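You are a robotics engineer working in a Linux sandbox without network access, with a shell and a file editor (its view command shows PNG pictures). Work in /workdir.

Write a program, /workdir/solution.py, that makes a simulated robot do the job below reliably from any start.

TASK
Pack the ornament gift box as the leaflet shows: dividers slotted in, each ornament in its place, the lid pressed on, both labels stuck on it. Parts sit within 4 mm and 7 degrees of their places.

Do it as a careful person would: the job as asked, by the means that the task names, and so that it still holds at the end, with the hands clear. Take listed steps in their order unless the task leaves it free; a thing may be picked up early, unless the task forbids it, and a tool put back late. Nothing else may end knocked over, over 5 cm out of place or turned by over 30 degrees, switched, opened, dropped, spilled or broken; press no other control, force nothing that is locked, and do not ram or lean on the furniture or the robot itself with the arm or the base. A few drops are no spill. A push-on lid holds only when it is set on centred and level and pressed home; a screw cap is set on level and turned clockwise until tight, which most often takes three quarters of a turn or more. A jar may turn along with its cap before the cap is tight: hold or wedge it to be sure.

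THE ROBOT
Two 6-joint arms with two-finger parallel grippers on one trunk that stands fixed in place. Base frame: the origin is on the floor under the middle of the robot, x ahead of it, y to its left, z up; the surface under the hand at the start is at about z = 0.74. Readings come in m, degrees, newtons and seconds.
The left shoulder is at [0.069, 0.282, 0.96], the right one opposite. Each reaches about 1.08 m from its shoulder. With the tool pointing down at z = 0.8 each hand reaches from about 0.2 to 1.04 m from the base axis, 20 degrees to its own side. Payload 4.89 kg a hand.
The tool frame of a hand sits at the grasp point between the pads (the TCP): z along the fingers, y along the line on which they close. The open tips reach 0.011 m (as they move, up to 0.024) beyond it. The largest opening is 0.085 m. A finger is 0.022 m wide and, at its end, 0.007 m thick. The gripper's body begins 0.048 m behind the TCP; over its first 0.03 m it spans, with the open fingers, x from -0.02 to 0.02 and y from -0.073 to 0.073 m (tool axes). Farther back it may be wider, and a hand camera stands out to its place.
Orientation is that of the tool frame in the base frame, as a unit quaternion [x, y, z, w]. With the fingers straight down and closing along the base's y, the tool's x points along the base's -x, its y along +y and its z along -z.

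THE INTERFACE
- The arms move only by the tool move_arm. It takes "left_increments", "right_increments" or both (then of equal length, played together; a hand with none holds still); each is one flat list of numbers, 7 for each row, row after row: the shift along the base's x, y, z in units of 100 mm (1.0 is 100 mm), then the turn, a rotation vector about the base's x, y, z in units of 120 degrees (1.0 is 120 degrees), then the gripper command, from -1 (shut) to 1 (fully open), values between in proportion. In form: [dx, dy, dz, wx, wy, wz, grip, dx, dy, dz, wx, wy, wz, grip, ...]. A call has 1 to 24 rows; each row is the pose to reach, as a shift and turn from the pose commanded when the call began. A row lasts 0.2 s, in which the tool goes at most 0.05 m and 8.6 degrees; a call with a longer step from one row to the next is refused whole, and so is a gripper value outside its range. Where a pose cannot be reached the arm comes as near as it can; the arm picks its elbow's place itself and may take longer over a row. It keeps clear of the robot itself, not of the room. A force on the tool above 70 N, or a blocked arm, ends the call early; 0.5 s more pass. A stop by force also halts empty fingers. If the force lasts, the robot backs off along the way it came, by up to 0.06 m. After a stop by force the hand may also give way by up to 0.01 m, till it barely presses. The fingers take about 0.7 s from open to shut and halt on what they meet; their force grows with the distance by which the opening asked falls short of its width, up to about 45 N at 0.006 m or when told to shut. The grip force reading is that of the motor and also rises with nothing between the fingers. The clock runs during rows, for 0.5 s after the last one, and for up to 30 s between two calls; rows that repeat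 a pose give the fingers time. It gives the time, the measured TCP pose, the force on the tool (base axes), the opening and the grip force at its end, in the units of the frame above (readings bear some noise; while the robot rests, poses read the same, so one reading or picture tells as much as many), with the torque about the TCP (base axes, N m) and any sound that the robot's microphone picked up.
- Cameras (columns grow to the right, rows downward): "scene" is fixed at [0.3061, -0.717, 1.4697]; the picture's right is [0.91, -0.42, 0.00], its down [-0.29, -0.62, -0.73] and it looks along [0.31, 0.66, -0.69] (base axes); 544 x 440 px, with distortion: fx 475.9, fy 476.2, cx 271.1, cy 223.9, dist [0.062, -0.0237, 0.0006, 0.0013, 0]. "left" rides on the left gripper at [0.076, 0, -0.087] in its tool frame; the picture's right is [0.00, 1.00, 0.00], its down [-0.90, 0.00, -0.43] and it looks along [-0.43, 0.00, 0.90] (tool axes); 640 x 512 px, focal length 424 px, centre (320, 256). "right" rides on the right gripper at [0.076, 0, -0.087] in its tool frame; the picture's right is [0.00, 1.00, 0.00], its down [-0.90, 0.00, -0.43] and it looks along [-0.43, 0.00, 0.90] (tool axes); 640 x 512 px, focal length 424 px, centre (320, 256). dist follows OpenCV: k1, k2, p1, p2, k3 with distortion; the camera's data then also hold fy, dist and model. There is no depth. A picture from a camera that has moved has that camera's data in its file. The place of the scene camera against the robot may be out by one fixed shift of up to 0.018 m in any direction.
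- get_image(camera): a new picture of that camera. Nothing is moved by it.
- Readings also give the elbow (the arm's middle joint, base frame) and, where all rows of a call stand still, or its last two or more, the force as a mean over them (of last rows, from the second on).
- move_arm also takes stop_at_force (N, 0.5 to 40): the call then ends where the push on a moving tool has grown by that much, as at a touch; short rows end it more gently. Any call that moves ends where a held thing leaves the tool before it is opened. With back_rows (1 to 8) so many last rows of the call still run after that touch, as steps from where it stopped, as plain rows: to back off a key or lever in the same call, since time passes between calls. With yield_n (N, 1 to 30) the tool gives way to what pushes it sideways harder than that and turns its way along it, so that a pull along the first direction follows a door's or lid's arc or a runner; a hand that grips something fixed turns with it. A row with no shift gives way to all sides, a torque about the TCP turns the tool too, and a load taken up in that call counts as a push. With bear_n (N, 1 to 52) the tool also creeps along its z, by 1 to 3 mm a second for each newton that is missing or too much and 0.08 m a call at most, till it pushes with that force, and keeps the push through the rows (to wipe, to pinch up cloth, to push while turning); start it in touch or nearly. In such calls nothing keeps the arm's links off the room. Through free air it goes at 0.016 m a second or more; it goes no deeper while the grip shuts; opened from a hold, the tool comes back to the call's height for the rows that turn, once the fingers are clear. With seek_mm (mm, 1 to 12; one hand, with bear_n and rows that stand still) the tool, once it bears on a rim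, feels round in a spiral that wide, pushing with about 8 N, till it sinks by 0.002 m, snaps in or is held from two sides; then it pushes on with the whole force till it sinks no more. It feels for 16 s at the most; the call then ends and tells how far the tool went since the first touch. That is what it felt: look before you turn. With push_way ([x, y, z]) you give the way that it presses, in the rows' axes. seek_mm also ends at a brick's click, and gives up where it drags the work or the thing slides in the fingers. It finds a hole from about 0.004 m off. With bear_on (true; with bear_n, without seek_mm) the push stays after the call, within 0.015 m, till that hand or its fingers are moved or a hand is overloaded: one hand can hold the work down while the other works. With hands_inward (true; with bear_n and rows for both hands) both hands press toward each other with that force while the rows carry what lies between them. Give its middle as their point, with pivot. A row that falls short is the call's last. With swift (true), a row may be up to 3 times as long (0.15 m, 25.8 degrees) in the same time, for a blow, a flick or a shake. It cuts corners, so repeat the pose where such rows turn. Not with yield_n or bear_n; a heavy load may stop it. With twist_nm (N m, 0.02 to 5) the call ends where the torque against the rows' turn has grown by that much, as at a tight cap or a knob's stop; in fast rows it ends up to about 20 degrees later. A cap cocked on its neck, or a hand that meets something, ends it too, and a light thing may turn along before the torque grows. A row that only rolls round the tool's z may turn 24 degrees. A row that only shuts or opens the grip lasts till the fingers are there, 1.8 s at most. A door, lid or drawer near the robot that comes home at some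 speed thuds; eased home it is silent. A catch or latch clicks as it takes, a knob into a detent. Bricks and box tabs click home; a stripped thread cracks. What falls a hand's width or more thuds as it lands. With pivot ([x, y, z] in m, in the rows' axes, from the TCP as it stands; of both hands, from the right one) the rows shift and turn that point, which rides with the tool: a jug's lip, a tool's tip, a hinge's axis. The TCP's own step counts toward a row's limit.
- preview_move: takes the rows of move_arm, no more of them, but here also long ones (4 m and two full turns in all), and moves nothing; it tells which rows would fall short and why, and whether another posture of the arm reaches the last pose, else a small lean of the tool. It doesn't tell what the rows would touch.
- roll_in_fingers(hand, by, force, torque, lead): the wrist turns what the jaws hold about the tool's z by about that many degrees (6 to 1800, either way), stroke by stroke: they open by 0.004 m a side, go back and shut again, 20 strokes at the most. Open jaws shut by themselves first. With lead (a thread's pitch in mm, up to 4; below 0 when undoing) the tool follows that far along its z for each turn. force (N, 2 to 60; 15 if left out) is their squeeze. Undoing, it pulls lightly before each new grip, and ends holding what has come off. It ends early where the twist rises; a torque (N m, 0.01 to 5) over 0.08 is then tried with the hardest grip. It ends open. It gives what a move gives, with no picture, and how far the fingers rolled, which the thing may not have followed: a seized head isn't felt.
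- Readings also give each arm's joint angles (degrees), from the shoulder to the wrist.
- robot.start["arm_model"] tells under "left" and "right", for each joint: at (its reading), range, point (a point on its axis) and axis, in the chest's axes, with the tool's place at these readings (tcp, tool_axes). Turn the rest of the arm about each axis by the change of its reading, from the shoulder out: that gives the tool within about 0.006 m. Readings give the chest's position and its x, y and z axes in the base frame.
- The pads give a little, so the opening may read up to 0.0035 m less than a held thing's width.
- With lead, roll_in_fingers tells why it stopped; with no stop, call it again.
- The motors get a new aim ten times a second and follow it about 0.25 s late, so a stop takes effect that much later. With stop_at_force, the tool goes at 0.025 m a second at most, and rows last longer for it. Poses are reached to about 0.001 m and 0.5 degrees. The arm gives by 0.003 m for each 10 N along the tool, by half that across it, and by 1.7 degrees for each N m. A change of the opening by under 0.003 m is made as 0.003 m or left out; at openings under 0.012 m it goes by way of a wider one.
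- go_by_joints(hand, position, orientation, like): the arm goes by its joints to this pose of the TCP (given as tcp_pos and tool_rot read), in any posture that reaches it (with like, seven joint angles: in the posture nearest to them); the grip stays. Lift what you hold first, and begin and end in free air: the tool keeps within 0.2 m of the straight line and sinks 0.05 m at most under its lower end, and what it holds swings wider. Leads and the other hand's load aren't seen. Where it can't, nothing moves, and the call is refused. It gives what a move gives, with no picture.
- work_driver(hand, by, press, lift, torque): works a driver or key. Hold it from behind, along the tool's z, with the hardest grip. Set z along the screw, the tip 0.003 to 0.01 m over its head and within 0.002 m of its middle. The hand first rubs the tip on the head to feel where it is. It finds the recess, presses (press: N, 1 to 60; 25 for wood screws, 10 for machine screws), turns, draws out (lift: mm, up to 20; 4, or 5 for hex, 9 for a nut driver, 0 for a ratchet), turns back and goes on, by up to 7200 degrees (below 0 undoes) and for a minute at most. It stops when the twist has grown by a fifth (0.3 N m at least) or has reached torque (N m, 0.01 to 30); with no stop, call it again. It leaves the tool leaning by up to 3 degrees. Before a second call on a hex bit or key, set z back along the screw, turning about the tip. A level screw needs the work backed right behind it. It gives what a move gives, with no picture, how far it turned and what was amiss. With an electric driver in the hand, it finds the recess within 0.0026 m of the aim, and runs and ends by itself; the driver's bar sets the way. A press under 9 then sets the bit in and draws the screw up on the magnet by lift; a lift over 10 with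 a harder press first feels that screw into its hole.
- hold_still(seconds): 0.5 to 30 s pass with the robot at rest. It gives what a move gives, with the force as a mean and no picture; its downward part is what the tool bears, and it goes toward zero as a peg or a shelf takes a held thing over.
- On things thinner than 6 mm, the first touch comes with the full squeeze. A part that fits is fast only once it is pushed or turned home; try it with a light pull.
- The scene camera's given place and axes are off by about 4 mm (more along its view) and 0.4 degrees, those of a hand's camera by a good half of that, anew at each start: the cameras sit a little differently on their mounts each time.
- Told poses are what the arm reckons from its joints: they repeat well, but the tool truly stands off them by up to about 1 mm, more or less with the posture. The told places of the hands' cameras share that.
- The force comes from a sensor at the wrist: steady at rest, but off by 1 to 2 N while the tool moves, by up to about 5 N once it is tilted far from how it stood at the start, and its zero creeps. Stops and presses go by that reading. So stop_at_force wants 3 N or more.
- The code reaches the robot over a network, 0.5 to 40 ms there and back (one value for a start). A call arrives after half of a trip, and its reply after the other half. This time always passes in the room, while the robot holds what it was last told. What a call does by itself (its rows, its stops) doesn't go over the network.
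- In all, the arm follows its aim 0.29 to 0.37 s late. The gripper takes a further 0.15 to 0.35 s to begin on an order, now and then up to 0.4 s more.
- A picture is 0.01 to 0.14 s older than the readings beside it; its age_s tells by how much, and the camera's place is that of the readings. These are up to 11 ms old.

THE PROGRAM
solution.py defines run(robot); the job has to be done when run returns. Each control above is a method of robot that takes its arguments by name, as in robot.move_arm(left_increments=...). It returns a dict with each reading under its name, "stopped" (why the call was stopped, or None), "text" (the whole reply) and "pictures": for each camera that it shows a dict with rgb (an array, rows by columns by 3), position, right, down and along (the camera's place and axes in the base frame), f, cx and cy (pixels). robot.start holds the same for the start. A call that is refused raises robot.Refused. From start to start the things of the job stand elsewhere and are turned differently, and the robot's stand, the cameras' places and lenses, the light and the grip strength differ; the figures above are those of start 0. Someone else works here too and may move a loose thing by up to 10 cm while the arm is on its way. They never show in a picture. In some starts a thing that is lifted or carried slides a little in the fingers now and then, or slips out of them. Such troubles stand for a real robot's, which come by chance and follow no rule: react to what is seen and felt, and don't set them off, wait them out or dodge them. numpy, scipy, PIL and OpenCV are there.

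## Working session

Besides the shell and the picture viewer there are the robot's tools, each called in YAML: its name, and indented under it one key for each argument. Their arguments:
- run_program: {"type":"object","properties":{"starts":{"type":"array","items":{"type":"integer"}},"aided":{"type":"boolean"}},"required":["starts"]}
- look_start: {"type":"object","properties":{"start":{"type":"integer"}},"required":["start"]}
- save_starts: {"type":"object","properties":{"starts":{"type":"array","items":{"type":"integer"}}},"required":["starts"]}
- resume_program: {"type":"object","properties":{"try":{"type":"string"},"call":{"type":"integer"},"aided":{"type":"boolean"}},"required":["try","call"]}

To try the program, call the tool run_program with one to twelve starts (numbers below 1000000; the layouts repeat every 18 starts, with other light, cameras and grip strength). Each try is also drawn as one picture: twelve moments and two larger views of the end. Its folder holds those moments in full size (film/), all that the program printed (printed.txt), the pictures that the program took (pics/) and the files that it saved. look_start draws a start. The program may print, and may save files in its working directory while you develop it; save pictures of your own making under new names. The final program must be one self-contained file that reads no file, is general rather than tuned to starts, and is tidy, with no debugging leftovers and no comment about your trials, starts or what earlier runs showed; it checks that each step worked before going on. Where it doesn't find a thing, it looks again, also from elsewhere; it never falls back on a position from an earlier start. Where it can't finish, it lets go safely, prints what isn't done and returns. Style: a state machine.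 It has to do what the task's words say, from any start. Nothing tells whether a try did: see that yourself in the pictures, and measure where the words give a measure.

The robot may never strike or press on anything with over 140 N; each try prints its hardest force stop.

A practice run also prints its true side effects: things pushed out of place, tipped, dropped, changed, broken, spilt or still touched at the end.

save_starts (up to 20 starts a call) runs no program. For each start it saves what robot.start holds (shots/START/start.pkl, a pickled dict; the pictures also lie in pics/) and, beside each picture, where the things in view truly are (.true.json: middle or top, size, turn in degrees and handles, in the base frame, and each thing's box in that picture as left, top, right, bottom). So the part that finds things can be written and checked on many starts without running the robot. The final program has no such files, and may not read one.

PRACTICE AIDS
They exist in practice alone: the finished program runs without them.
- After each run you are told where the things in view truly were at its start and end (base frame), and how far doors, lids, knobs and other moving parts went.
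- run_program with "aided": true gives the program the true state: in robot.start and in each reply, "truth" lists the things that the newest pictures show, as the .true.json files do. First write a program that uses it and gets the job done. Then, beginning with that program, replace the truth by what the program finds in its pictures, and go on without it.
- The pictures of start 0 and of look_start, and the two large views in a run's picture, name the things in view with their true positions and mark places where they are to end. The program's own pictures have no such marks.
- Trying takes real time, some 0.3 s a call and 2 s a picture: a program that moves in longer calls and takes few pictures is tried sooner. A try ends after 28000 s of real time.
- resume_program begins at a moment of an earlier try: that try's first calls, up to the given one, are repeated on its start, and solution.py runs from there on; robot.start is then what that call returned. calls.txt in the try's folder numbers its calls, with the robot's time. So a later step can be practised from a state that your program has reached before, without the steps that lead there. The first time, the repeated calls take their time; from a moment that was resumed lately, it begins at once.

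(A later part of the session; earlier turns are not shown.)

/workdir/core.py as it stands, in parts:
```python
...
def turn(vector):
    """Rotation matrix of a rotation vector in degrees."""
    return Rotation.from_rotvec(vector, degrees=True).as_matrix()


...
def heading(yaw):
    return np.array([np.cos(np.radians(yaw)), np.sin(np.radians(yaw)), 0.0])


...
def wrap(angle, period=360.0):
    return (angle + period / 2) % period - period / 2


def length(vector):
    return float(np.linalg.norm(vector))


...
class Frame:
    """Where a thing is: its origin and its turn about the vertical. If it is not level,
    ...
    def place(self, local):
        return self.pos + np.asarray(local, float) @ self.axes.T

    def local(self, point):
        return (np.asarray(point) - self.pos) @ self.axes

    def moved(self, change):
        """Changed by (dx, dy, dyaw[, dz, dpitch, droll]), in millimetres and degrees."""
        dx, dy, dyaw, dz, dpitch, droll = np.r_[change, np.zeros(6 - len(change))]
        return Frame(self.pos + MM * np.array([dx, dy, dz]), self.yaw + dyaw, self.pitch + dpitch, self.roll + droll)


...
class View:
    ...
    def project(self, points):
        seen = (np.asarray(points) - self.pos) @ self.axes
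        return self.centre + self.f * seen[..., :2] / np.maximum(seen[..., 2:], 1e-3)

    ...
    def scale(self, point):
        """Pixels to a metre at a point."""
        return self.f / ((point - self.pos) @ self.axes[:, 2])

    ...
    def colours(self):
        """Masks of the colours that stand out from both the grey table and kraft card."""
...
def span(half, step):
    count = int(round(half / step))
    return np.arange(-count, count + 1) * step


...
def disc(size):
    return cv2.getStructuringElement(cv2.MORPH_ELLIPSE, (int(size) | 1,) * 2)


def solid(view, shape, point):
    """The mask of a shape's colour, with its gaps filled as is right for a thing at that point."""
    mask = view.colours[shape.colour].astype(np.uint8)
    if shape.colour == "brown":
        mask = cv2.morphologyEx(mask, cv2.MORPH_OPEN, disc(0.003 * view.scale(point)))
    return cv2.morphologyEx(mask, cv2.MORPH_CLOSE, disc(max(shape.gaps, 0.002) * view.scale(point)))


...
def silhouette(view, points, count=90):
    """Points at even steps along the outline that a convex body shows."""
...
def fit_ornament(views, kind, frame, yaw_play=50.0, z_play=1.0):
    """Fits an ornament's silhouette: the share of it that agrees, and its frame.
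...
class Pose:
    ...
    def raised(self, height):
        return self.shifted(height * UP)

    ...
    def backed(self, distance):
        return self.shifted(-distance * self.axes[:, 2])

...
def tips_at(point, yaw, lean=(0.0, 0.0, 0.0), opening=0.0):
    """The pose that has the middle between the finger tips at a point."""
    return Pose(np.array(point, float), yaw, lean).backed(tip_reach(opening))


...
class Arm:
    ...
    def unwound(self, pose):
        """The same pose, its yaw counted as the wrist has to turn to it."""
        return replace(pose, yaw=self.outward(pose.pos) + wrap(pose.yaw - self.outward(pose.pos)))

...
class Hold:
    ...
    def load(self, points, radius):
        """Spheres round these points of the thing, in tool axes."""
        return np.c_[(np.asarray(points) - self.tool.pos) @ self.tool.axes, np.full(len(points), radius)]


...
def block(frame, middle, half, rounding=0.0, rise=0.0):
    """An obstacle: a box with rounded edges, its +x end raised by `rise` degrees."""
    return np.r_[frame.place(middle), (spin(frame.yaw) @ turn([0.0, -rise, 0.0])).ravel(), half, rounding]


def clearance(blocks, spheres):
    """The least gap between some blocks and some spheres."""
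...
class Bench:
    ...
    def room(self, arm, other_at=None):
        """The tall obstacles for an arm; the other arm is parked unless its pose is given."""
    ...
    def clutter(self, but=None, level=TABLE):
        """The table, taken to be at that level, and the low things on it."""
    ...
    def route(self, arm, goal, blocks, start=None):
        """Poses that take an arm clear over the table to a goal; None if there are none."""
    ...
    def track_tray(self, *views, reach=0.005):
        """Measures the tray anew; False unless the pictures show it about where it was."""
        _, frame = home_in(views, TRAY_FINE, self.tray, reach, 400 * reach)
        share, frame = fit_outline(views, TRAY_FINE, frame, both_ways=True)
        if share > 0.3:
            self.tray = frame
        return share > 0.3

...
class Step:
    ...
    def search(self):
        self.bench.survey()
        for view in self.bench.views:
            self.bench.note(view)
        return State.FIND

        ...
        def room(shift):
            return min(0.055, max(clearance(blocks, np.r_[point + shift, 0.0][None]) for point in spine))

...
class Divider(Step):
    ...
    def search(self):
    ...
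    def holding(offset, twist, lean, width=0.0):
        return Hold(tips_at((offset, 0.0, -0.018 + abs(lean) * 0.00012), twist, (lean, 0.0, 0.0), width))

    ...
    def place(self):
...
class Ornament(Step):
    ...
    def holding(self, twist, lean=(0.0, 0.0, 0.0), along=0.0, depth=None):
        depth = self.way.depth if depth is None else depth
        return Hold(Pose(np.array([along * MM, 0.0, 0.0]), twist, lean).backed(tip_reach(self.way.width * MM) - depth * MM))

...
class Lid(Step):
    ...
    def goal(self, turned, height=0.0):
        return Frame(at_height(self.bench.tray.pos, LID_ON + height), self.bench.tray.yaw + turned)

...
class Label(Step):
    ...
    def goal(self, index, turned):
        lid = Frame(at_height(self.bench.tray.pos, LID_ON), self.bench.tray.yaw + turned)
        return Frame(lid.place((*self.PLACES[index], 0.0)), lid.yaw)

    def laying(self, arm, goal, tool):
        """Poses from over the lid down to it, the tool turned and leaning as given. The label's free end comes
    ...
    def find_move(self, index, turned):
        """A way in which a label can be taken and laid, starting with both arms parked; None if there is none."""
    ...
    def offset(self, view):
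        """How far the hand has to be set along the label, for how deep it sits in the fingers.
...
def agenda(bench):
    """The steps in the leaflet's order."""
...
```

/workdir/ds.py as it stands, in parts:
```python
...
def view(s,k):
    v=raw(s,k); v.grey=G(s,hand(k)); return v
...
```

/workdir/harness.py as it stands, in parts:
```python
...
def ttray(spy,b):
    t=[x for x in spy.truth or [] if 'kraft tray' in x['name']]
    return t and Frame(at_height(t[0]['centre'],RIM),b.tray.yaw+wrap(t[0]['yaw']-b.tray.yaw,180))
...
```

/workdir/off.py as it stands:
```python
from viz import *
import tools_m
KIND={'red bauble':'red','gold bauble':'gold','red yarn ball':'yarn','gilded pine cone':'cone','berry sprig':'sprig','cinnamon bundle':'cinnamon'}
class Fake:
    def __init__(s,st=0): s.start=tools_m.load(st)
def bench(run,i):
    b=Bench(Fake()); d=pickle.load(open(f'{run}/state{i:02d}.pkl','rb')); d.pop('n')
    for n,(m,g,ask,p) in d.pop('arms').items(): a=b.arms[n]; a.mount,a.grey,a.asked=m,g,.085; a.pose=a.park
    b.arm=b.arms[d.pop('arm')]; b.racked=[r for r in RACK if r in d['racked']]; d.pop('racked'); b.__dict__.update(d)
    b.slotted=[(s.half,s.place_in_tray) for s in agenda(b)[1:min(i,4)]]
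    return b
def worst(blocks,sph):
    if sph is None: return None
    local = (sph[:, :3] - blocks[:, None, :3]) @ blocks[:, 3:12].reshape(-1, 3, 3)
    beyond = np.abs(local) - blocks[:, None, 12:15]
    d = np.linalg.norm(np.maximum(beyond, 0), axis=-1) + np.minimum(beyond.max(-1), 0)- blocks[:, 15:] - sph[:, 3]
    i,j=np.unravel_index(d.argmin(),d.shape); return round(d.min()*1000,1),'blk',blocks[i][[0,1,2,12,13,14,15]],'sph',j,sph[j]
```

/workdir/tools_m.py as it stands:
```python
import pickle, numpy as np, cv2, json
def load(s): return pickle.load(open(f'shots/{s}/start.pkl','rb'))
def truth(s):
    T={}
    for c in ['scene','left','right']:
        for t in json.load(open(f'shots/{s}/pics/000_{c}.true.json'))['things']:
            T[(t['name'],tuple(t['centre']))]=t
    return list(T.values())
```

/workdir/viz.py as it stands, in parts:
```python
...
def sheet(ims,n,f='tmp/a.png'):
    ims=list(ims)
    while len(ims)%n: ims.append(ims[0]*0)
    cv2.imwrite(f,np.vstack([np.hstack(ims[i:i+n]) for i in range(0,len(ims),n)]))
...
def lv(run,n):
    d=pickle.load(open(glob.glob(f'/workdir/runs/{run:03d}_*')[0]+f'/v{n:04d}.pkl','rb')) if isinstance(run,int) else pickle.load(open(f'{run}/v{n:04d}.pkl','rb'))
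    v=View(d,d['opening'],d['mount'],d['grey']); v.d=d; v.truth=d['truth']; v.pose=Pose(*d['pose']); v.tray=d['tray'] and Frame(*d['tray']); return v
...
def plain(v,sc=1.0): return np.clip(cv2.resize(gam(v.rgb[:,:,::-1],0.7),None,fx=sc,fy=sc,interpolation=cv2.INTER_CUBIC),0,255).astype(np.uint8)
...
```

```bash
cd /workdir && for d in runs/085_* runs/062_*; do python3 - $d <<'E'
import sys,re
d=sys.argv[1]; o=[]
for blk in open(d+'/log.txt').read().split('\n#'):
    i=blk.lstrip('#').split()[0]
    if i in('8','9','10','11'):
        l=[l for l in blk.splitlines() if 'check>done' in l]; p=[l for l in blk.splitlines() if 'pick>place' in l]
        if l and 'TRUE' in l[0]:
            e=re.search(r' err \[([^]]*)\]',l[0])[1].split(); t=re.search(r'TRUE \[([^]]*)\] tilt (\d+)',l[0]); te=re.search(r'trayerr \[([^]]*)\]',l[0])[1].split()
            sg=1 if i in('8','10') else -1; T=[float(x) for x in t[1].split()]
            m=re.search(r'(\w+) lean (\d+).* w (\S+)',p[-1])
            o.append('%s%s own%4.1f,%4.1f true%4.1f,%4.1f t%s'%(m[1][0],m[2].rjust(2),float(e[0])*sg,float(e[1]),T[0]*sg-1.9,T[1],t[2]))
print(d[5:],' | '.join(o))
E
done; cat src/27_ornaments.py
```

```text
085_start34 l50 own-1.7,-1.7 true-1.9,-1.1 t51 | l50 own-0.8, 0.2 true-0.7, 0.8 t51 | l50 own-1.1,-0.8 true-0.6,-1.5 t52 | l50 own-0.4,-0.3 true 0.4,-1.3 t51
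085_start35 l20 own-1.0,-0.6 true 0.2,-1.3 t49 | l50 own-0.1, 0.0 true 0.4,-0.4 t51 | r50 own 1.5,-0.6 true 1.9,-0.2 t51 | l28 own 1.4,-0.7 true-0.2, 0.2 t47
085_start36 l50 own-0.1,-1.0 true-0.5,-1.1 t51 | l50 own-0.2,-0.1 true-0.4,-0.1 t51 | l50 own-2.0,-0.9 true-0.9,-1.2 t53 | l50 own-1.1,-0.9 true-0.8,-2.2 t52
085_start37 l50 own 0.0, 0.7 true 0.2, 0.2 t50 | l50 own 0.2, 0.1 true 0.2,-0.8 t51 | l49 own-1.0,-0.5 true-0.9,-0.8 t50 | r49 own-1.7,-0.0 true-2.0, 0.2 t49
085_start38 l51 own-1.5,-1.5 true-1.2,-1.8 t52 | l51 own-0.4,-2.8 true-0.3,-2.9 t54 | l49 own-0.8,-0.0 true-0.8,-0.1 t50 | l19 own-0.0,-2.4 true-0.7,-1.1 t47
085_start39 l49 own-1.7, 0.6 true-2.0,-0.3 t50 | l50 own 1.2,-0.7 true 2.1,-1.0 t51 | l50 own-0.5,-1.3 true-0.5,-1.1 t51 | l50 own 1.8,-0.7 true 1.5,-1.3 t53
085_start40 l49 own-0.8, 0.1 true-1.1,-0.6 t50 | l49 own-0.8,-1.4 true-1.1,-0.6 t50 | l51 own-0.1,-0.5 true-0.3, 0.1 t52 | l50 own-0.5, 0.5 true-1.1,-0.6 t51
085_start41 l50 own-1.8,-1.7 true-1.2,-2.5 t51 | l49 own-0.6, 0.2 true-1.4, 1.1 t55 | l50 own-0.1,-3.5 true 0.2,-3.5 t56 | l50 own 0.6,-0.3 true-0.2,-0.7 t52
085_start51 l50 own-0.2,-0.5 true 0.9,-0.8 t52 | r50 own 0.3,-3.0 true 0.3,-4.4 t55 | l50 own-0.9,-1.2 true-0.6,-0.6 t51 | r51 own-0.2,-1.1 true-0.6,-0.6 t52
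085_start52 l50 own-1.3,-1.1 true 0.2,-0.3 t51 | l50 own-2.1, 0.1 true-1.9,-1.1 t51 | l50 own-0.3,-0.7 true 0.3,-0.3 t52 | l50 own-1.2,-0.4 true-1.7,-0.6 t51
062_start18 l49 own-0.1,-0.2 true 0.5,-1.2 t51 | l51 own-0.9,-0.1 true-0.5,-1.1 t52 | l50 own-2.1,-0.3 true-2.0,-0.3 t51 | l50 own 1.3,-3.5 true 1.3,-3.1 t58
062_start24 l50 own-0.4,-0.7 true 0.3,-0.6 t51 | l50 own-2.0,-0.2 true-1.7,-0.2 t51 | l51 own-0.1, 0.3 true-0.1, 0.2 t52 | l49 own-0.5,-1.3 true-1.0, 0.0 t50
062_start25 l50 own 0.8,-1.8 true 1.1,-2.8 t51 | l50 own 0.1,-0.1 true 0.2, 0.2 t52 | l50 own 1.2, 0.3 true 2.0, 0.2 t59 | l51 own 0.2,-0.8 true 0.1,-1.8 t52
062_start28 l50 own-1.7,-0.7 true-0.9,-1.3 t51 | l49 own-0.1,-0.1 true 0.0,-0.8 t50 | l51 own-1.4,-0.7 true-1.2,-0.6 t52 | l49 own-0.3,-0.4 true-0.4,-1.2 t50
062_start29 l50 own-1.5,-0.4 true-1.2, 0.6 t51 | l50 own-1.1,-0.9 true-1.4,-1.4 t52 | l50 own-0.8,-1.4 true-0.8,-1.7 t51 | l50 own-1.0,-1.6 true-0.9,-0.7 t52
062_start30 l50 own-0.1, 0.4 true 0.5, 0.3 t51 | l50 own-1.2,-0.8 true-1.7,-1.4 t52 | l50 own-0.4,-0.6 true-0.5,-0.8 t51 | l49 own-2.5, 0.5 true-2.6,-0.1 t51
062_start31 l51 own-1.1,-1.0 true-1.0,-2.1 t52 | l50 own-0.8,-0.1 true-0.6,-0.1 t52 | l50 own-0.4,-0.4 true-0.2, 0.2 t51 | l51 own-1.3,-0.4 true-1.9,-1.2 t52
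062_start32 l47 own-1.8,-0.9 true-1.8, 0.2 t48 | l49 own 1.1,-3.1 true 0.5,-3.3 t54 | l50 own-2.1,-0.2 true-1.0,-0.7 t51 | l50 own-0.4,-0.5 true-0.1,-1.0 t51


# ------------------------------------------------------------------ seeing ornaments

@dataclass
class Shape:
    """An ornament as a body of revolution about its own x, lying on its side."""
    colour: str
    profile: list          # (place along x, radius) in millimetres
    rest: float            # height of its middle over what it lies on
    rough: bool = None     # tells it from the other round thing of its colour
    gaps: float = 0.0      # size of the gaps between its coloured parts

    @cached_property
    def points(self):
        angles = np.radians(np.arange(0, 360, 10))
        return MM * np.array([(s, r * np.cos(a), r * np.sin(a)) for s, r in self.profile for a in angles])

    @property
    def half(self):
        return self.points.max(0)


def ball(radius):
    return [(radius * np.cos(a), radius * np.sin(a)) for a in np.radians(np.arange(0, 181, 10))]


SHAPES = {
    "red": Shape("red", ball(17.5), 0.0175, False),
    "gold": Shape("gold", ball(17.5), 0.0175, False),
    "yarn": Shape("red", ball(16.5), 0.016, True),
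    "cone": Shape("gold", [(-19.5, 6), (-14.5, 13), (-6.5, 15.5), (1.5, 14), (10.5, 9), (17.5, 2)], 0.0148, True, 0.008),
    "cinnamon": Shape("brown", [(-50, 13), (50, 13)], 0.012, gaps=0.011),
    "sprig": Shape("green", [(-48, 5), (-36, 12), (0, 14), (28, 13), (40, 5)], 0.014, gaps=0.007),
    "bow": Shape("red", ball(22.5), 0.04, True, 0.006),
}
BERRIES = MM * np.array([(-19.3, 3.4, 11), (-1.5, 4.2, 11), (5.1, -7.3, 11), (17.8, 3.2, 11), (24.3, 3.5, 11)])
BAUBLES = ("red", "gold")
BALLS = BAUBLES + ("yarn",)


@dataclass(eq=False)
class Thing:
    kind: str
    frame: Frame
    blur: float = 1.0      # the less, the better it was seen

    def extent(self):
        """Points round its outline."""
        half = SHAPES[self.kind].half
        return self.frame.place(corners((-half[0], 0, half[0]), (-half[1], half[1]), (0.0,)))


def disc(size):
    return cv2.getStructuringElement(cv2.MORPH_ELLIPSE, (int(size) | 1,) * 2)


def solid(view, shape, point):
    """The mask of a shape's colour, with its gaps filled as is right for a thing at that point."""
    mask = view.colours[shape.colour].astype(np.uint8)
    if shape.colour == "brown":
        mask = cv2.morphologyEx(mask, cv2.MORPH_OPEN, disc(0.003 * view.scale(point)))
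    return cv2.morphologyEx(mask, cv2.MORPH_CLOSE, disc(max(shape.gaps, 0.002) * view.scale(point)))


def is_rough(view, point):
    """Whether a round thing shows dark gaps all over."""
    offsets = 0.011 * view.scale(point) * np.dstack(np.meshgrid(*[span(1, 0.05)] * 2))
    patch = cv2.GaussianBlur(np.log(view.sample(view.rgb[..., 0], view.project(point) + offsets) + 10), (0, 0), 1)
    return np.median(cv2.morphologyEx(patch, cv2.MORPH_BLACKHAT, disc(9))) > 0.01


def stencil(shape, yaw, cell):
    """A kernel that gives the share of a shape that is coloured, less half that of its surround."""
    offsets = span(shape.half[0] + 0.012, cell)
    local = np.dstack([*np.meshgrid(offsets, offsets, indexing="ij"), np.zeros((len(offsets),) * 2)]) @ spin(yaw)
    places, radii = MM * np.array(sorted(shape.profile)).T
    inside = np.abs(local[..., 1]) < np.interp(local[..., 0], places, radii, left=-1, right=-1) - MM
    margin, around = (cv2.dilate(inside.astype(np.uint8), disc(2 * w / cell)) > 0 for w in (0.005, 0.01))
    around &= ~margin
    return (inside / inside.sum() - 0.5 * around / around.sum()).astype(np.float32)


def spot_ornaments(view, level=TABLE + 0.017, cell=0.002):
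    """All that looks like an ornament in a picture, the plainest first."""
    rows, columns = view.clear.shape
    covered = view.on_level(corners((0, columns), (0, rows), (0,))[:, :2], level)
    low, high = np.maximum(covered.min(0)[:2], (0.15, -0.75)), np.minimum(covered.max(0)[:2], (1.3, 0.8))
    xs, ys = np.arange(low[0], high[0], cell), np.arange(low[1], high[1], cell)
    grid = np.dstack([*np.meshgrid(xs, ys, indexing="ij"), np.full((len(xs), len(ys)), level)])
    pixels = view.project(grid)
    seen, found = view.lookup(view.clear, pixels), []
    for kind, shape in SHAPES.items():
        mask = solid(view, shape, view.on_level(view.centre, level)).astype(np.float32)
        plan = view.sample(mask, pixels) * seen
        yaws = np.arange(0, 180, 7.5) if shape.half[0] > 0.03 else [0.0]
        scores = np.array([cv2.filter2D(plan, -1, stencil(shape, yaw, cell)) for yaw in yaws])
        best = scores.max(0)
        for i, j in np.argwhere((best > 0.5) & (best == cv2.dilate(best, disc(0.02 / cell)))):
            if shape.rough is None or shape.rough == is_rough(view, grid[i, j]):
                found.append((best[i, j], Thing(kind, Frame(grid[i, j], float(yaws[scores[:, i, j].argmax()])))))
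    things = []
    for score, thing in sorted(found, key=lambda f: -f[0]):
        if all((np.abs(t.frame.local(thing.frame.pos)) > SHAPES[t.kind].half + 0.006).any() for t in things):
            thing.blur = length(view.pos - thing.frame.pos) + (not view.sees(thing.extent()).all())
            things.append(thing)
    return things


def depth_outside(mask):
    """For each pixel, how far it lies outside the mask; negative inside."""
    outside, inside = (cv2.distanceTransform(m, cv2.DIST_L2, cv2.DIST_MASK_PRECISE) for m in (1 - mask, mask))
    return cv2.GaussianBlur(np.where(mask > 0, 0.5 - inside, outside - 0.5), (0, 0), 1)


def silhouette(view, points, count=90):
    """Points at even steps along the outline that a convex body shows."""
    pixels = view.project(points)
    ring = cv2.convexHull(pixels.astype(np.float32), returnPoints=False)[:, 0]
    ring = np.r_[ring, ring[0]]
    run = np.r_[0, np.cumsum(np.linalg.norm(np.diff(pixels[ring], axis=0), axis=1))]
    steps = np.linspace(0, run[-1], count, endpoint=False)
    return np.column_stack([np.interp(steps, run, values) for values in points[ring].T])


def fit_ornament(views, kind, frame, yaw_play=50.0, z_play=1.0):
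    """Fits an ornament's silhouette: the share of it that agrees, and its frame.
    The plays tell by how many degrees and millimetres the given frame may be out."""
    shape, start, change = SHAPES[kind], frame, np.zeros(5)
    maps = [depth_outside(solid(view, shape, frame.pos)) / (MM * view.scale(frame.pos)) for view in views]
    stiffness = np.repeat([0.02, 0.02, 1 / yaw_play, 1 / z_play, 2.0], 8) / 8 ** 0.5
    for loss, scale in (("soft_l1", 2.0), ("soft_l1", 1.0), ("cauchy", 1.0), ("cauchy", 1.0)):
        rims = [silhouette(view, frame.place(shape.points)) for view in views]
        rims = [frame.local(rim[view.sees(rim)]) for view, rim in zip(views, rims)]

        def errors(x):
            parts = [map_coordinates(m, v.project(start.moved(x[:4]).place(rim)).T[::-1], order=1, mode="nearest") - x[4]
                     for v, m, rim in zip(views, maps, rims)]
            return np.concatenate(parts + [stiffness * np.repeat(x, 8)])

        result = least_squares(errors, change, loss=loss, f_scale=scale, ftol=1e-3)
        change, frame = result.x, start.moved(result.x[:4])
    misses = np.abs(result.fun[:-len(stiffness)])
    core = frame.place(0.6 * shape.points)
    filled = np.mean(np.concatenate([v.lookup(m, v.project(core[v.sees(core)])) < 0 for v, m in zip(views, maps)] + [[0]]))
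    return filled * (misses < 1 + shape.gaps / 0.005).sum() / max(len(misses), 30), frame


def match_berries(views, frame):
    """The share of a sprig's berries that show where they should, and the frame in which they do."""
    maps = [cv2.GaussianBlur(v.colours["red"].astype(np.float32), (0, 0), 0.0015 * v.scale(frame.pos)) for v in views]
    best = (0.0, frame)
    for reach, step, yaws in ((0.012, 0.0015, np.r_[span(12, 3), 180 + span(12, 3)]), (0.002, 0.0005, span(3, 0.5))):
        heights = span(reach / 3, step) if len(views) > 1 else (0.0,)
        spots = best[1].pos + corners(span(reach, step), span(reach, step), heights)
        for yaw in best[1].yaw + yaws:
            berries = spots[:, None] + BERRIES @ spin(yaw).T
            score = np.mean([v.sample(m, v.project(berries)).mean(1) for v, m in zip(views, maps)], 0)
            if score.max() > best[0]:
                best = (float(score.max()), Frame(spots[score.argmax()], float(yaw)))
    return best


def sphere_points(count=3000):
    heights, angles = np.linspace(-1, 1, count), np.arange(count) * np.pi * (3 - 5 ** 0.5)
    return np.column_stack([np.sqrt(1 - heights ** 2) * wave(angles) for wave in (np.cos, np.sin)] + [heights])


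def squareness(view, centre, ways):
    """The cosine between some directions from a point and that to the camera."""
    return ways @ (view.pos - centre) / length(view.pos - centre)


def find_cap(view, kind, centre):
    """The direction from a bauble's middle to its cap; None unless the cap shows in front of the ball."""
    ways = sphere_points()
    ways = ways[squareness(view, centre, ways) > 0.45]
    bare = view.colours["silver"] & ~view.colours[SHAPES[kind].colour]
    spot = disc(0.0085 * view.scale(centre)).astype(np.float32)
    shares = cv2.filter2D(bare.astype(np.float32), -1, spot / spot.sum())
    score = view.lookup(shares, view.project(centre + 0.019 * ways))
    score *= view.lookup(bare, view.project(centre + 0.0175 * ways))
    if score.max() < 0.55:
        return None
    way = ways[score > score.max() - 0.05].mean(0)
    return way / length(way)


def find_low_cap(views, centre):
    """The score and direction of a cap on the underside, where it stands out light against the ball's shadow."""
    ways = sphere_points()
    ways = ways[(ways[:, 2] > -0.68) & (ways[:, 2] < -0.4)]
    score = -0.1 * (ways[:, 2] + 0.65)
    for view in views:
        sight = (view.pos - centre) / length(view.pos - centre)
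        radial = ways - np.outer(ways @ sight, sight)
        radial /= np.linalg.norm(radial, axis=1, keepdims=True)

        def lightness(radius, angles):
            points = [centre + radius * radial @ turn(angle * sight) for angle in angles]
            return np.log(view.sample(view.smooth, view.project(points)).mean(-1) + 10)

        cap = lightness(0.0192, span(8, 4))
        beside = np.minimum(*lightness(0.0192, (-21, 21)))
        bump = np.minimum(cap - lightness(0.023, span(8, 4)), cap - beside).clip(0, 0.3).mean(0)
        score += (bump - 0.02) * np.interp(np.abs(ways @ sight - 0.1), (0.4, 0.65), (1, 0))
    return score.max(), ways[score.argmax()]
```

```bash
cd /workdir && sed -n '/^#17/,$p' runs/085_start52/log.txt | cut -c1-200; sed -n '/^#7/,/^#8/p' runs/085_start41/log.txt | cut -c1-200;  sed -n '/^#4/,/^#6/p' runs/085_start51/log.txt | cut -c1-200; sed -n '/^#14/,/^#16/p' runs/085_start37/log.txt | cut -c1-250
```

```text
#17 the price label  @428 t=788
   find>pick @430 cpu 0
   pick>place @444 cpu 5 right lean 45 yaw 99 open 33 w 0.4 
   place>check @473 cpu 2 trayerr [-1.   0.2 -0.6]
   check>done @476 cpu 0 seen 0.81 [-0.3  0.8  0. ] 0.0 trayerr [ 0.7 -0.2 -0.5]
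#18 the caution label  @476 t=894
   find>pick @479 cpu 0
   pick>place @490 cpu 1 right lean 38 yaw 99 open 36 w 0.4 
the caution label: the other hand cannot hold it down
   recover>place @493 cpu 0
the caution label: the other hand cannot hold it down
   recover>place @495 cpu 0
the caution label: the other hand cannot hold it down
   recover>place @497 cpu 0
the caution label: the other hand cannot hold it down
   recover>place @499 cpu 0
the caution label: the other hand cannot hold it down
   recover>place @501 cpu 0
the caution label: the other hand cannot hold it down
Not done: the caution label (the other hand cannot hold it down)
calls 504 pics 107 t 948.9
#7 the second yarn ball  @207 t=431
   find>pick @209 cpu 0
   pick>place @217 cpu 0 left lean 0 yaw -0 open 49 w 25.1 
   place>check @223 cpu 0 trayerr [-0.2  2.2  0.2]
   check>correct @225 cpu 0 err [-1.4 11.   0. ] trayerr [-0.8  2.2  0.2] TRUE [-1.7 11.   0. ] tilt 16
the second yarn ball: the fingers met something beside it
   recover>check @228 cpu 0
   check>correct @230 cpu 0 err [-1.4 10.9  0. ] trayerr [-0.6  2.2  0.2] TRUE [-1.7 11.   0. ] tilt 16
the second yarn ball: the fingers met something beside it
   recover>check @233 cpu 0
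   check>correct @235 cpu 0 err [-1.4 10.9  0. ] trayerr [-0.5  2.2  0.2] TRUE [-1.7 11.   0. ] tilt 16
the second yarn ball: the fingers met something beside it
   recover>check @238 cpu 0
   check>correct @240 cpu 0 err [-1.4 11.   0. ] trayerr [-0.1  1.6  0.2] TRUE [-0.9 10.4  0. ] tilt 16
the second yarn ball: the fingers met something beside it
   recover>check @243 cpu 0
   check>correct @245 cpu 0 err [-1.4 10.9  0. ] trayerr [-0.2  1.6  0.2] TRUE [-0.9 10.4  0. ] tilt 16
the second yarn ball: the fingers met something beside it
   recover>check @248 cpu 0
   check>correct @250 cpu 0 err [-1.4 11.   0. ] trayerr [-0.1  1.6  0.2] TRUE [-0.9 10.4  0. ] tilt 16
the second yarn ball: the fingers met something beside it
#8 the first gold bauble  @252 t=520
#4 the first pine cone  @157 t=337
   find>pick @159 cpu 0
   pick>place @168 cpu 0 left lean 0 yaw 92 open 47 w 29.6 
   place>check @174 cpu 0 trayerr [ 0.3 -1.2  0.6]
   check>correct @176 cpu 0 err [-2.1  6.   7. ] trayerr [0.2 0.1 0.3] TRUE [ 1.5  7.5 -1. ] tilt 90
   correct>check @184 cpu 0
   check>correct @186 cpu 0 err [1.3 7.5 2.3] trayerr [-0.4 -0.5 -0.1] TRUE [ 2.9  7.3 -4. ] tilt 90
   correct>check @190 cpu 0
   check>done @192 cpu 0 err [-0.5 -0.7 10.9] trayerr [-0.4 -0.5 -0.2] TRUE [ 2.6 -0.5  1. ] tilt 90
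#5 the second pine cone  @192 t=407
   find>pick @194 cpu 0
   pick>place @202 cpu 0 left lean 0 yaw 88 open 47 w 29.6 
   place>check @208 cpu 0 trayerr [-0.5  0.3 -0.2]
   check>correct @210 cpu 0 err [1.7 7.  6.1] trayerr [-0.2 -0.1 -0.3] TRUE [0.1 6.3 0. ] tilt 90
   correct>check @218 cpu 0
   check>correct @220 cpu 0 err [1.2 9.1 6.3] trayerr [0.2 0.6 0.2] TRUE [-1.5  8.2 -5. ] tilt 90
   correct>check @228 cpu 0
   check>correct @230 cpu 0 err [ -1.7   6.6 -10. ] trayerr [0.1 0.9 0.6] TRUE [-2.1  6.7 -8. ] tilt 90
   correct>check @238 cpu 0
   check>correct @240 cpu 0 err [1.3 7.7 6.1] trayerr [-0.3  0.6  0.2] TRUE [-1.5  7.5  1. ] tilt 90
   correct>check @248 cpu 0
   check>correct @250 cpu 0 err [ 1.6  8.3 16.9] trayerr [-0.3  0.9  0.2] TRUE [-2.1  6.7  0. ] tilt 90
   correct>check @257 cpu 0
   check>correct @259 cpu 0 err [-2.6 10.  -0.9] trayerr [-0.4  0.1  0.4] TRUE [ -2.4  10.3 -15. ] tilt 90
the second pine cone: the fingers met something beside it
   recover>check @262 cpu 0
   check>correct @264 cpu 0 err [-2.5  8.  -4.3] trayerr [0.5 0.1 0.1] TRUE [ -2.2   7.5 -14. ] tilt 90
   correct>check @272 cpu 0
   check>correct @274 cpu 0 err [1.7 8.4 2.3] trayerr [0.3 0.1 0.6] TRUE [ 1.2  9.1 -6. ] tilt 90
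   correct>check @278 cpu 0
   check>done @280 cpu 0 err [1.3 0.4 8.2] trayerr [0.4 0.4 0.5] TRUE [ 0.9  1.3 -1. ] tilt 90
#6 the first yarn ball  @280 t=572
#14 the first berry sprig  @375 t=758
   find>pick @377 cpu 0
   pick>place @385 cpu 0 left lean 0 yaw -123 open 44 w 25.2 
      ! 386 stopped in row 8 (left hand): the held thing left the tool; the commanded pose is now the  w 20.4
the first berry sprig: the left arm stopped in row 8 (left hand): the held thing left the tool
   recover>check @386 cpu 0
   check>find @386 cpu 0 trayerr [-0.7 -0.2 -0. ]
   find>pick @388 cpu 0
   pick>set_aside @396 cpu 0 left lean 12 yaw -55 open 44 w 25.8 ASIDE
   set_aside>find @400 cpu 0
   find>pick @402 cpu 0
   pick>place @411 cpu 0 left lean 0 yaw -2 open 44 w 25.5 
   place>check @420 cpu 1 trayerr [-0.2 -0.2  0.1]
   check>correct @422 cpu 0 err [ 0.8  7.5 -1.4] trayerr [-1.  -0.2  0.2] TRUE [0.5 7.3 0. ] tilt 0
   correct>check @426 cpu 0
   check>done @428 cpu 0 err [ 1.1  0.3 -0.9] trayerr [-0.7 -0.3  0.2] TRUE [0.6 0.3 0. ] tilt 0
#15 the second berry sprig  @428 t=857
   find>search @428 cpu 0
   search>find @447 cpu 2
   find>pick @449 cpu 0
   pick>place @457 cpu 0 left lean 0 yaw 56 open 44 w 25.5 
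   place>check @464 cpu 0 trayerr [ 0.1 -0.4  0.2]
   check>correct @466 cpu 0 err [ 1.5 13.1 -1.1] trayerr [-0.7 -0.2  0. ] TRUE [   4.6   13.2 -180. ] tilt 109
   correct>check @470 cpu 0
   check>done @472 cpu 0 err [ 1.8  0.7 -0.4] trayerr [-0.8  0.4  0. ] TRUE [   4.4    0.2 -179. ] tilt 109
#16 the lid  @472 t=938
```

```bash
cd /workdir && cat > t_x2.py <<'E'
from off import *
R='runs/085_start52'; b=bench(R,18); st=agenda(b)[18]
v=lv(R,490); print(b.tray,b.label_turn)
for n in (481,493,495):
    try: v=lv(R,n)
    except Exception: continue
    b.tray=v.tray; b.track_tray(v); print(n,b.tray, st.offset.__doc__[:0])
    for T in (v.tray,b.tray):
        b.tray=T
        m=st.find_move(1,b.label_turn); print(m and (m.arm.name,m.hold.tool))
        if not m: continue
        arm=m.arm; goal=st.goal(1,m.turn); 
        for off in (0,.002,-.002,.004):
            poses=st.laying(arm,Frame(goal.place((off,0,0)),goal.yaw),m.hold.tool)
            print(off,st.holding(arm,goal,poses[-1]))
E
ls runs/085_start52/v04[789]*; python3 t_x2.py
```

```text
runs/085_start52/v0476.pkl
runs/085_start52/v0479.pkl
runs/085_start52/v0483.pkl
runs/085_start52/v0485.pkl
runs/085_start52/v0490.pkl
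runs/085_start52/v0493.pkl
runs/085_start52/v0495.pkl
runs/085_start52/v0497.pkl
runs/085_start52/v0499.pkl
Frame(pos=array([0.393, 0.056, 0.784]), yaw=np.float64(172.5149415084775), pitch=np.float64(0.0), roll=np.float64(0.0)) 0
493 Frame(pos=array([0.395, 0.056, 0.784]), yaw=np.float64(172.61907496543776), pitch=np.float64(0.0), roll=np.float64(0.0)) Traceback (most recent call last):
  File "/workdir/core.py", line 993, in reaches
    return "every row is in reach" in self.robot.preview_move(**self._rows(rows, self.asked))["text"]
                                      ^^^^^^^^^^^^^^^^^^^^^^^
AttributeError: 'Fake' object has no attribute 'preview_move'

During handling of the above exception, another exception occurred:

Traceback (most recent call last):
  File "/workdir/t_x2.py", line 10, in <module>
    m=st.find_move(1,b.label_turn); print(m and (m.arm.name,m.hold.tool))
  File "/workdir/core.py", line 2556, in find_move
    and self.can_go(arm, pick.backed(0.03), poses[0]) and arm.reaches(*way, pick)):
                                                          ~~~~~~~~~~~^^^^^^^^^^^^
  File "/workdir/core.py", line 994, in reaches
    except self.robot.Refused:
           ^^^^^^^^^^^^^^^^^^
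AttributeError: 'Fake' object has no attribute 'Refused'
```

```bash
cd /workdir && cat > t_x3.py <<'E'
from off import *
import sys
R='runs/'+sys.argv[1]; ims=[]
for n in map(int,sys.argv[2].split(',')):
    v=lv(R,n); T=ttray(v)
    for x in v.truth:
        if KIND.get(x['name'])=='cone' and (np.abs(T.local(x['centre']))[:2]<(.11,.08)).all() and T.local(x['centre'])[0]*float(sys.argv[3])>0:
            f=Frame(np.array(x['centre']),x['yaw']-90); p=v.project(f.pos).astype(int)
            im=plain(v); m=v.colours['gold']; s=solid(v,SHAPES['cone'],f.pos)
            sh,g=fit_ornament([v],'cone',f,z_play=.01)
            def crop(i): return cv2.resize(i[p[1]-50:p[1]+50,p[0]-50:p[0]+50],None,fx=3,fy=3,interpolation=cv2.INTER_CUBIC)
            a=crop(im); c=crop((im*.5+m[...,None]*np.array([0,0,100])+s[...,None]*np.array([0,60,0])).astype(np.uint8))
            for fr,col in ((f,(0,255,0)),(g,(255,0,255))):
                for q in v.project(silhouette(v,fr.place(SHAPES['cone'].points),60)): cv2.circle(c,tuple(((q-p+50.5)*3).astype(int)),1,col,-1)
            ims.append(np.vstack([a,c])); print(n,sh,wrap(g.yaw-f.yaw))
sheet(ims,len(ims))
E
python3 t_x3.py 085_start51 210,220,240,250,280 -1
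```

```text
210 0.8958525345622119 5.722404538595441
220 0.9069124423963133 11.694602672385969
240 0.8958525345622119 5.29968786043429
250 0.8737327188940092 16.943670564860497
280 0.8516129032258064 9.701707767065727
```

View /workdir/tmp/a.png

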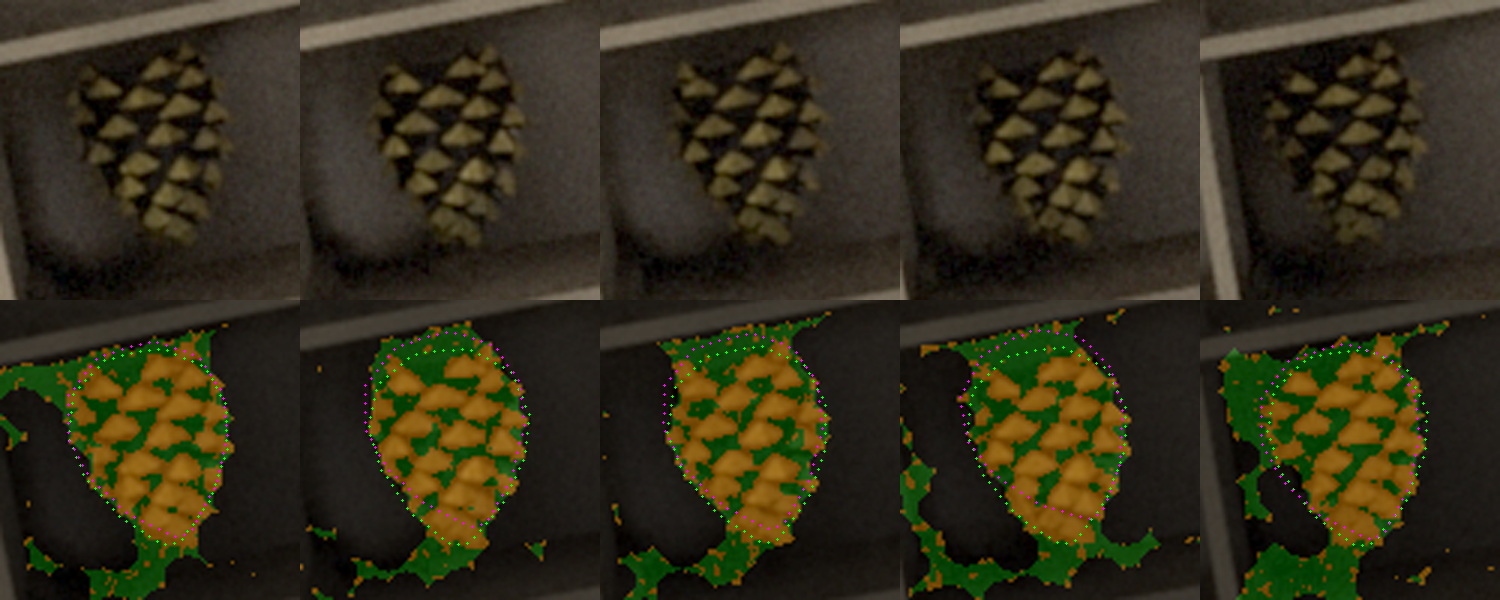

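```bash
cd /workdir && cat > t_x4.py <<'E'
from off import *
import sys,os,core
from multiprocessing import Pool
kind=sys.argv[1]; NAME={'cone':'cone','yarn':'yarn','gold':'gold','red':'red b','cinnamon':'cinn','sprig':'sprig'}[kind]
def variants(view,shape,point,opn,floor,sig):
    sm=cv2.GaussianBlur(view.rgb,(0,0),sig); logs=np.log(sm+floor)-np.log(np.exp(view.grey)-4+floor)
    warm, blue = logs[..., 0] - logs[..., 1], logs[..., 2] - logs[..., 1]; redness=warm+.8*blue
    mask=((redness<-.15)&(warm>.06)).astype(np.uint8)
    if opn: mask=cv2.morphologyEx(mask,cv2.MORPH_OPEN,disc(opn*view.scale(point)))
    return cv2.morphologyEx(mask, cv2.MORPH_CLOSE, disc(max(shape.gaps, 0.002) * view.scale(point)))
V=[(0,4,.7),(.0013,4,.7),(.0025,4,.7),(0,4,1.2),(.0013,4,1.2),(0,10,.7),(.0013,10,.7)]
def job(f):
    d=pickle.load(open(f,'rb'))
    if not d['tag'] or NAME not in d['tag'][0] or d['tag'][1] not in('check','find') or not d['truth']: return []
    v=lv(os.path.dirname(f),int(f[-8:-4])); out=[]
    for x in v.truth:
        if KIND.get(x['name'])==kind and length(v.project(x['centre'])-v.centre)<110:
            t=Frame(np.array(x['centre']),x['yaw']-90); r=[]
            for a in V:
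                core.solid=lambda vv,s,p:variants(vv,s,p,*a)
                sh,g=fit_ornament([v],kind,t.moved((1,1,3)),z_play=.01); r.append([*t.local(g.pos)[:2]*1000,wrap(g.yaw-t.yaw),sh])
            out.append((f,d['tag'][1],np.array(r)))
    return out
if __name__=='__main__':
    fs=[f for r in ('085','062','061') for f in sorted(glob.glob('runs/%s_*/v0[12]*.pkl'%r))]
    with Pool(2) as p: res=[o for r in p.map(job,fs) for o in r]
    for tag in('check','find'):
        A=np.array([r for f,t,r in res if t==tag]); print(tag,len(A))
        for k,a in enumerate(V): print(a,'mean',A[:,k].mean(0),'sd',A[:,k].std(0),'max',np.abs(A[:,k]).max(0),'minshare %.2f'%A[:,k,3].min())
E
OMP_NUM_THREADS=1 python3 t_x4.py cone; sed -i 's/^class Fake:/class Fake:\n    Refused=KeyError\n    def preview_move(s,**k): return {"text":"every row is in reach"}/' off.py; python3 t_x2.py
```

```text
check 100
(0, 4, 0.7) mean [0.049 0.018 1.938 0.946] sd [1.295 0.86  3.475 0.045] max [ 3.571  2.236 16.95   0.995] minshare 0.75
(0.0013, 4, 0.7) mean [0.458 0.077 1.044 0.965] sd [0.979 0.837 1.924 0.018] max [2.76  2.835 4.575 0.995] minshare 0.90
(0.0025, 4, 0.7) mean [0.735 0.168 0.227 0.926] sd [1.461 0.941 4.481 0.118] max [ 5.862  2.7   16.895  0.995] minshare 0.21
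(0, 4, 1.2) mean [0.422 0.071 1.113 0.965] sd [0.965 0.854 1.857 0.02 ] max [2.744 2.828 4.618 0.995] minshare 0.88
(0.0013, 4, 1.2) mean [0.486 0.086 1.317 0.967] sd [0.969 0.842 1.96  0.016] max [2.654 2.773 4.776 0.995] minshare 0.91
(0, 10, 0.7) mean [0.481 0.092 1.032 0.962] sd [0.922 0.833 1.797 0.023] max [2.807 2.733 4.602 0.995] minshare 0.82
(0.0013, 10, 0.7) mean [0.594 0.161 1.181 0.958] sd [0.934 0.839 2.447 0.035] max [2.614 2.806 7.565 0.995] minshare 0.76
find 42
(0, 4, 0.7) mean [-0.201 -0.11  -0.113  0.965] sd [0.595 0.63  1.228 0.007] max [2.021 1.36  4.027 0.973] minshare 0.95
(0.0013, 4, 0.7) mean [-0.283 -0.123  0.219  0.964] sd [0.611 0.623 1.555 0.011] max [2.057 1.391 4.473 0.984] minshare 0.92
(0.0025, 4, 0.7) mean [-0.369 -0.205  1.968  0.935] sd [0.841 0.804 3.373 0.094] max [ 3.67   2.201 18.539  0.995] minshare 0.46
(0, 4, 1.2) mean [-0.273 -0.117  0.287  0.966] sd [0.585 0.627 1.262 0.01 ] max [2.101 1.419 4.215 0.984] minshare 0.93
(0.0013, 4, 1.2) mean [-0.303 -0.125  0.376  0.966] sd [0.607 0.64  1.427 0.009] max [2.157 1.459 4.257 0.984] minshare 0.93
(0, 10, 0.7) mean [-0.273 -0.096  0.259  0.963] sd [0.628 0.62  1.358 0.009] max [2.285 1.363 4.959 0.984] minshare 0.93
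(0.0013, 10, 0.7) mean [-0.31  -0.113  0.663  0.963] sd [0.646 0.638 1.642 0.028] max [2.298 1.435 4.297 0.995] minshare 0.79
Frame(pos=array([0.393, 0.056, 0.784]), yaw=np.float64(172.5149415084775), pitch=np.float64(0.0), roll=np.float64(0.0)) 0
493 Frame(pos=array([0.395, 0.056, 0.784]), yaw=np.float64(172.61907496543776), pitch=np.float64(0.0), roll=np.float64(0.0)) 
('right', Pose(pos=array([0., 0., 0.]), yaw=90, lean=(30, 0, 0)))
0 Pose(pos=array([0.305, 0.117, 0.809]), yaw=np.float64(97.4655441153162), lean=array([39.661,  5.197,  0.   ]))
0.002 None
-0.002 Pose(pos=array([0.305, 0.117, 0.809]), yaw=np.float64(97.4655441153162), lean=array([39.661,  5.197,  0.   ]))
0.004 None
('right', Pose(pos=array([0., 0., 0.]), yaw=90, lean=(30, 0, 0)))
0 Pose(pos=array([0.305, 0.118, 0.809]), yaw=np.float64(97.61907496543779), lean=array([39.647,  5.303,  0.   ]))
0.002 None
-0.002 Pose(pos=array([0.305, 0.118, 0.809]), yaw=np.float64(97.61907496543779), lean=array([39.647,  5.303,  0.   ]))
0.004 None
495 Frame(pos=array([0.395, 0.056, 0.784]), yaw=np.float64(172.59991617521985), pitch=np.float64(0.0), roll=np.float64(0.0)) 
('right', Pose(pos=array([0., 0., 0.]), yaw=90, lean=(30, 0, 0)))
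0 Pose(pos=array([0.305, 0.117, 0.809]), yaw=np.float64(97.4655441153162), lean=array([39.661,  5.197,  0.   ]))
0.002 None
-0.002 Pose(pos=array([0.305, 0.117, 0.809]), yaw=np.float64(97.4655441153162), lean=array([39.661,  5.197,  0.   ]))
0.004 None
('right', Pose(pos=array([0., 0., 0.]), yaw=90, lean=(30, 0, 0)))
0 Pose(pos=array([0.305, 0.118, 0.809]), yaw=np.float64(97.59991617521985), lean=array([39.649,  5.29 ,  0.   ]))
0.002 None
-0.002 Pose(pos=array([0.305, 0.118, 0.809]), yaw=np.float64(97.59991617521985), lean=array([39.649,  5.29 ,  0.   ]))
0.004 None
```

```bash
cd /workdir && cat > t_x2.py <<'E'
from off import *
R='runs/085_start52'; b=bench(R,18); st=agenda(b)[18]; self=st; bench=b
m=st.find_move(1,b.label_turn); arm=m.arm; goal=st.goal(1,m.turn); other=arm.partner
for off in (0,.002,.004):
    laid=st.laying(arm,Frame(goal.place((off,0,0)),goal.yaw),m.hold.tool)[-1]
    body = np.vstack([arm.spheres(pose, opening) for pose, opening in ((laid, 0.0), (laid, self.LET_GO), (laid.backed(0.03), self.LET_GO))])
    blocks = np.vstack([bench.room(other, laid), block(bench.lid, (0, 0, 0), (0, 0, 0), 0.026)])
    choices = []
    for lean, way, twist in itertools.product((0, 10, 20, 30, 40), goal.yaw + 180 + span(90, 15), (0, 90, 180, 270)):
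        to_middle = turn(-lean * heading(way + 90)) @ heading(way) * (0.0065 if twist % 180 else 0.011)
        pose = other.unwound(tips_at(goal.place((0.0185, 0, 0)) + to_middle, way + twist, lean * heading(way)))
        spheres = [other.spheres(p, 0.0) for p in (pose, pose.raised(0.01), pose.raised(0.01).backed(0.04))]
        if all(s is not None for s in spheres):
            spheres = np.vstack(spheres)
            between = np.linalg.norm(spheres[:, None, :3] - body[:, :3], axis=-1) - spheres[:, 3:] - body[:, 3]
            choices.append((-min(between.min(), clearance(blocks, spheres)), len(choices), pose,between.min(),np.unravel_index(between.argmin(),between.shape),lean,way-goal.yaw,twist,worst(blocks,spheres)))
    for c in sorted(choices)[:4]: print(off,'%.1f between %.1f'%(c[0]*1000,c[3]*1000),c[4:],bool(bench.route(other,c[2].raised(.01).backed(.04),np.vstack([blocks,bench.clutter()]),other.park)))
E
python3 t_x2.py | cut -c1-330
```

```text
0 -0.7 between 0.7 ((np.int64(218), np.int64(191)), 40, np.float64(194.99999999999997), 90, (np.float64(11.0), 'blk', array([0.34 , 0.105, 0.899, 0.   , 0.   , 0.   , 0.012]), 'sph', np.int64(230), array([0.305, 0.107, 0.902, 0.012]))) True
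0 -0.7 between 0.7 ((np.int64(129), np.int64(191)), 40, np.float64(194.99999999999997), 270, (np.float64(11.0), 'blk', array([0.34 , 0.105, 0.899, 0.   , 0.   , 0.   , 0.012]), 'sph', np.int64(173), array([0.305, 0.107, 0.902, 0.012]))) True
0 1.2 between -1.2 ((np.int64(218), np.int64(191)), 40, np.float64(209.99999999999997), 90, (np.float64(7.4), 'blk', array([0.34 , 0.105, 0.899, 0.   , 0.   , 0.   , 0.012]), 'sph', np.int64(230), array([0.308, 0.105, 0.902, 0.012]))) True
0 1.2 between -1.2 ((np.int64(129), np.int64(191)), 40, np.float64(209.99999999999997), 270, (np.float64(7.4), 'blk', array([0.34 , 0.105, 0.899, 0.   , 0.   , 0.   , 0.012]), 'sph', np.int64(173), array([0.308, 0.105, 0.902, 0.012]))) True
0.002 0.4 between -0.4 ((np.int64(218), np.int64(191)), 40, np.float64(194.99999999999997), 90, (np.float64(9.0), 'blk', array([0.338, 0.105, 0.899, 0.   , 0.   , 0.   , 0.012]), 'sph', np.int64(230), array([0.305, 0.107, 0.902, 0.012]))) True
0.002 0.4 between -0.4 ((np.int64(129), np.int64(191)), 40, np.float64(194.99999999999997), 270, (np.float64(9.0), 'blk', array([0.338, 0.105, 0.899, 0.   , 0.   , 0.   , 0.012]), 'sph', np.int64(173), array([0.305, 0.107, 0.902, 0.012]))) True
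0.002 1.6 between -1.6 ((np.int64(8), np.int64(216)), 40, np.float64(194.99999999999997), 0, (np.float64(6.7), 'blk', array([0.  , 0.  , 0.4 , 0.15, 0.6 , 0.41, 0.  ]), 'sph', np.int64(116), array([0.181, 0.102, 0.836, 0.034]))) True
0.002 1.6 between -1.6 ((np.int64(97), np.int64(216)), 40, np.float64(194.99999999999997), 180, (np.float64(8.6), 'blk', array([0.338, 0.105, 0.899, 0.   , 0.   , 0.   , 0.012]), 'sph', np.int64(116), array([0.306, 0.118, 0.941, 0.034]))) True
0.004 0.7 between -0.7 ((np.int64(216), np.int64(189)), 40, np.float64(194.99999999999997), 90, (np.float64(7.0), 'blk', array([0.336, 0.106, 0.899, 0.   , 0.   , 0.   , 0.012]), 'sph', np.int64(230), array([0.305, 0.107, 0.902, 0.012]))) True
0.004 0.7 between -0.7 ((np.int64(127), np.int64(189)), 40, np.float64(194.99999999999997), 270, (np.float64(7.0), 'blk', array([0.336, 0.106, 0.899, 0.   , 0.   , 0.   , 0.012]), 'sph', np.int64(173), array([0.305, 0.107, 0.902, 0.012]))) True
0.004 1.9 between -1.9 ((np.int64(209), np.int64(200)), 40, np.float64(209.99999999999997), 90, (np.float64(3.5), 'blk', array([0.336, 0.106, 0.899, 0.   , 0.   , 0.   , 0.012]), 'sph', np.int64(230), array([0.308, 0.105, 0.902, 0.012]))) True
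0.004 1.9 between -1.9 ((np.int64(138), np.int64(200)), 40, np.float64(209.99999999999997), 270, (np.float64(3.5), 'blk', array([0.336, 0.106, 0.899, 0.   , 0.   , 0.   , 0.012]), 'sph', np.int64(173), array([0.308, 0.105, 0.902, 0.012]))) True
```

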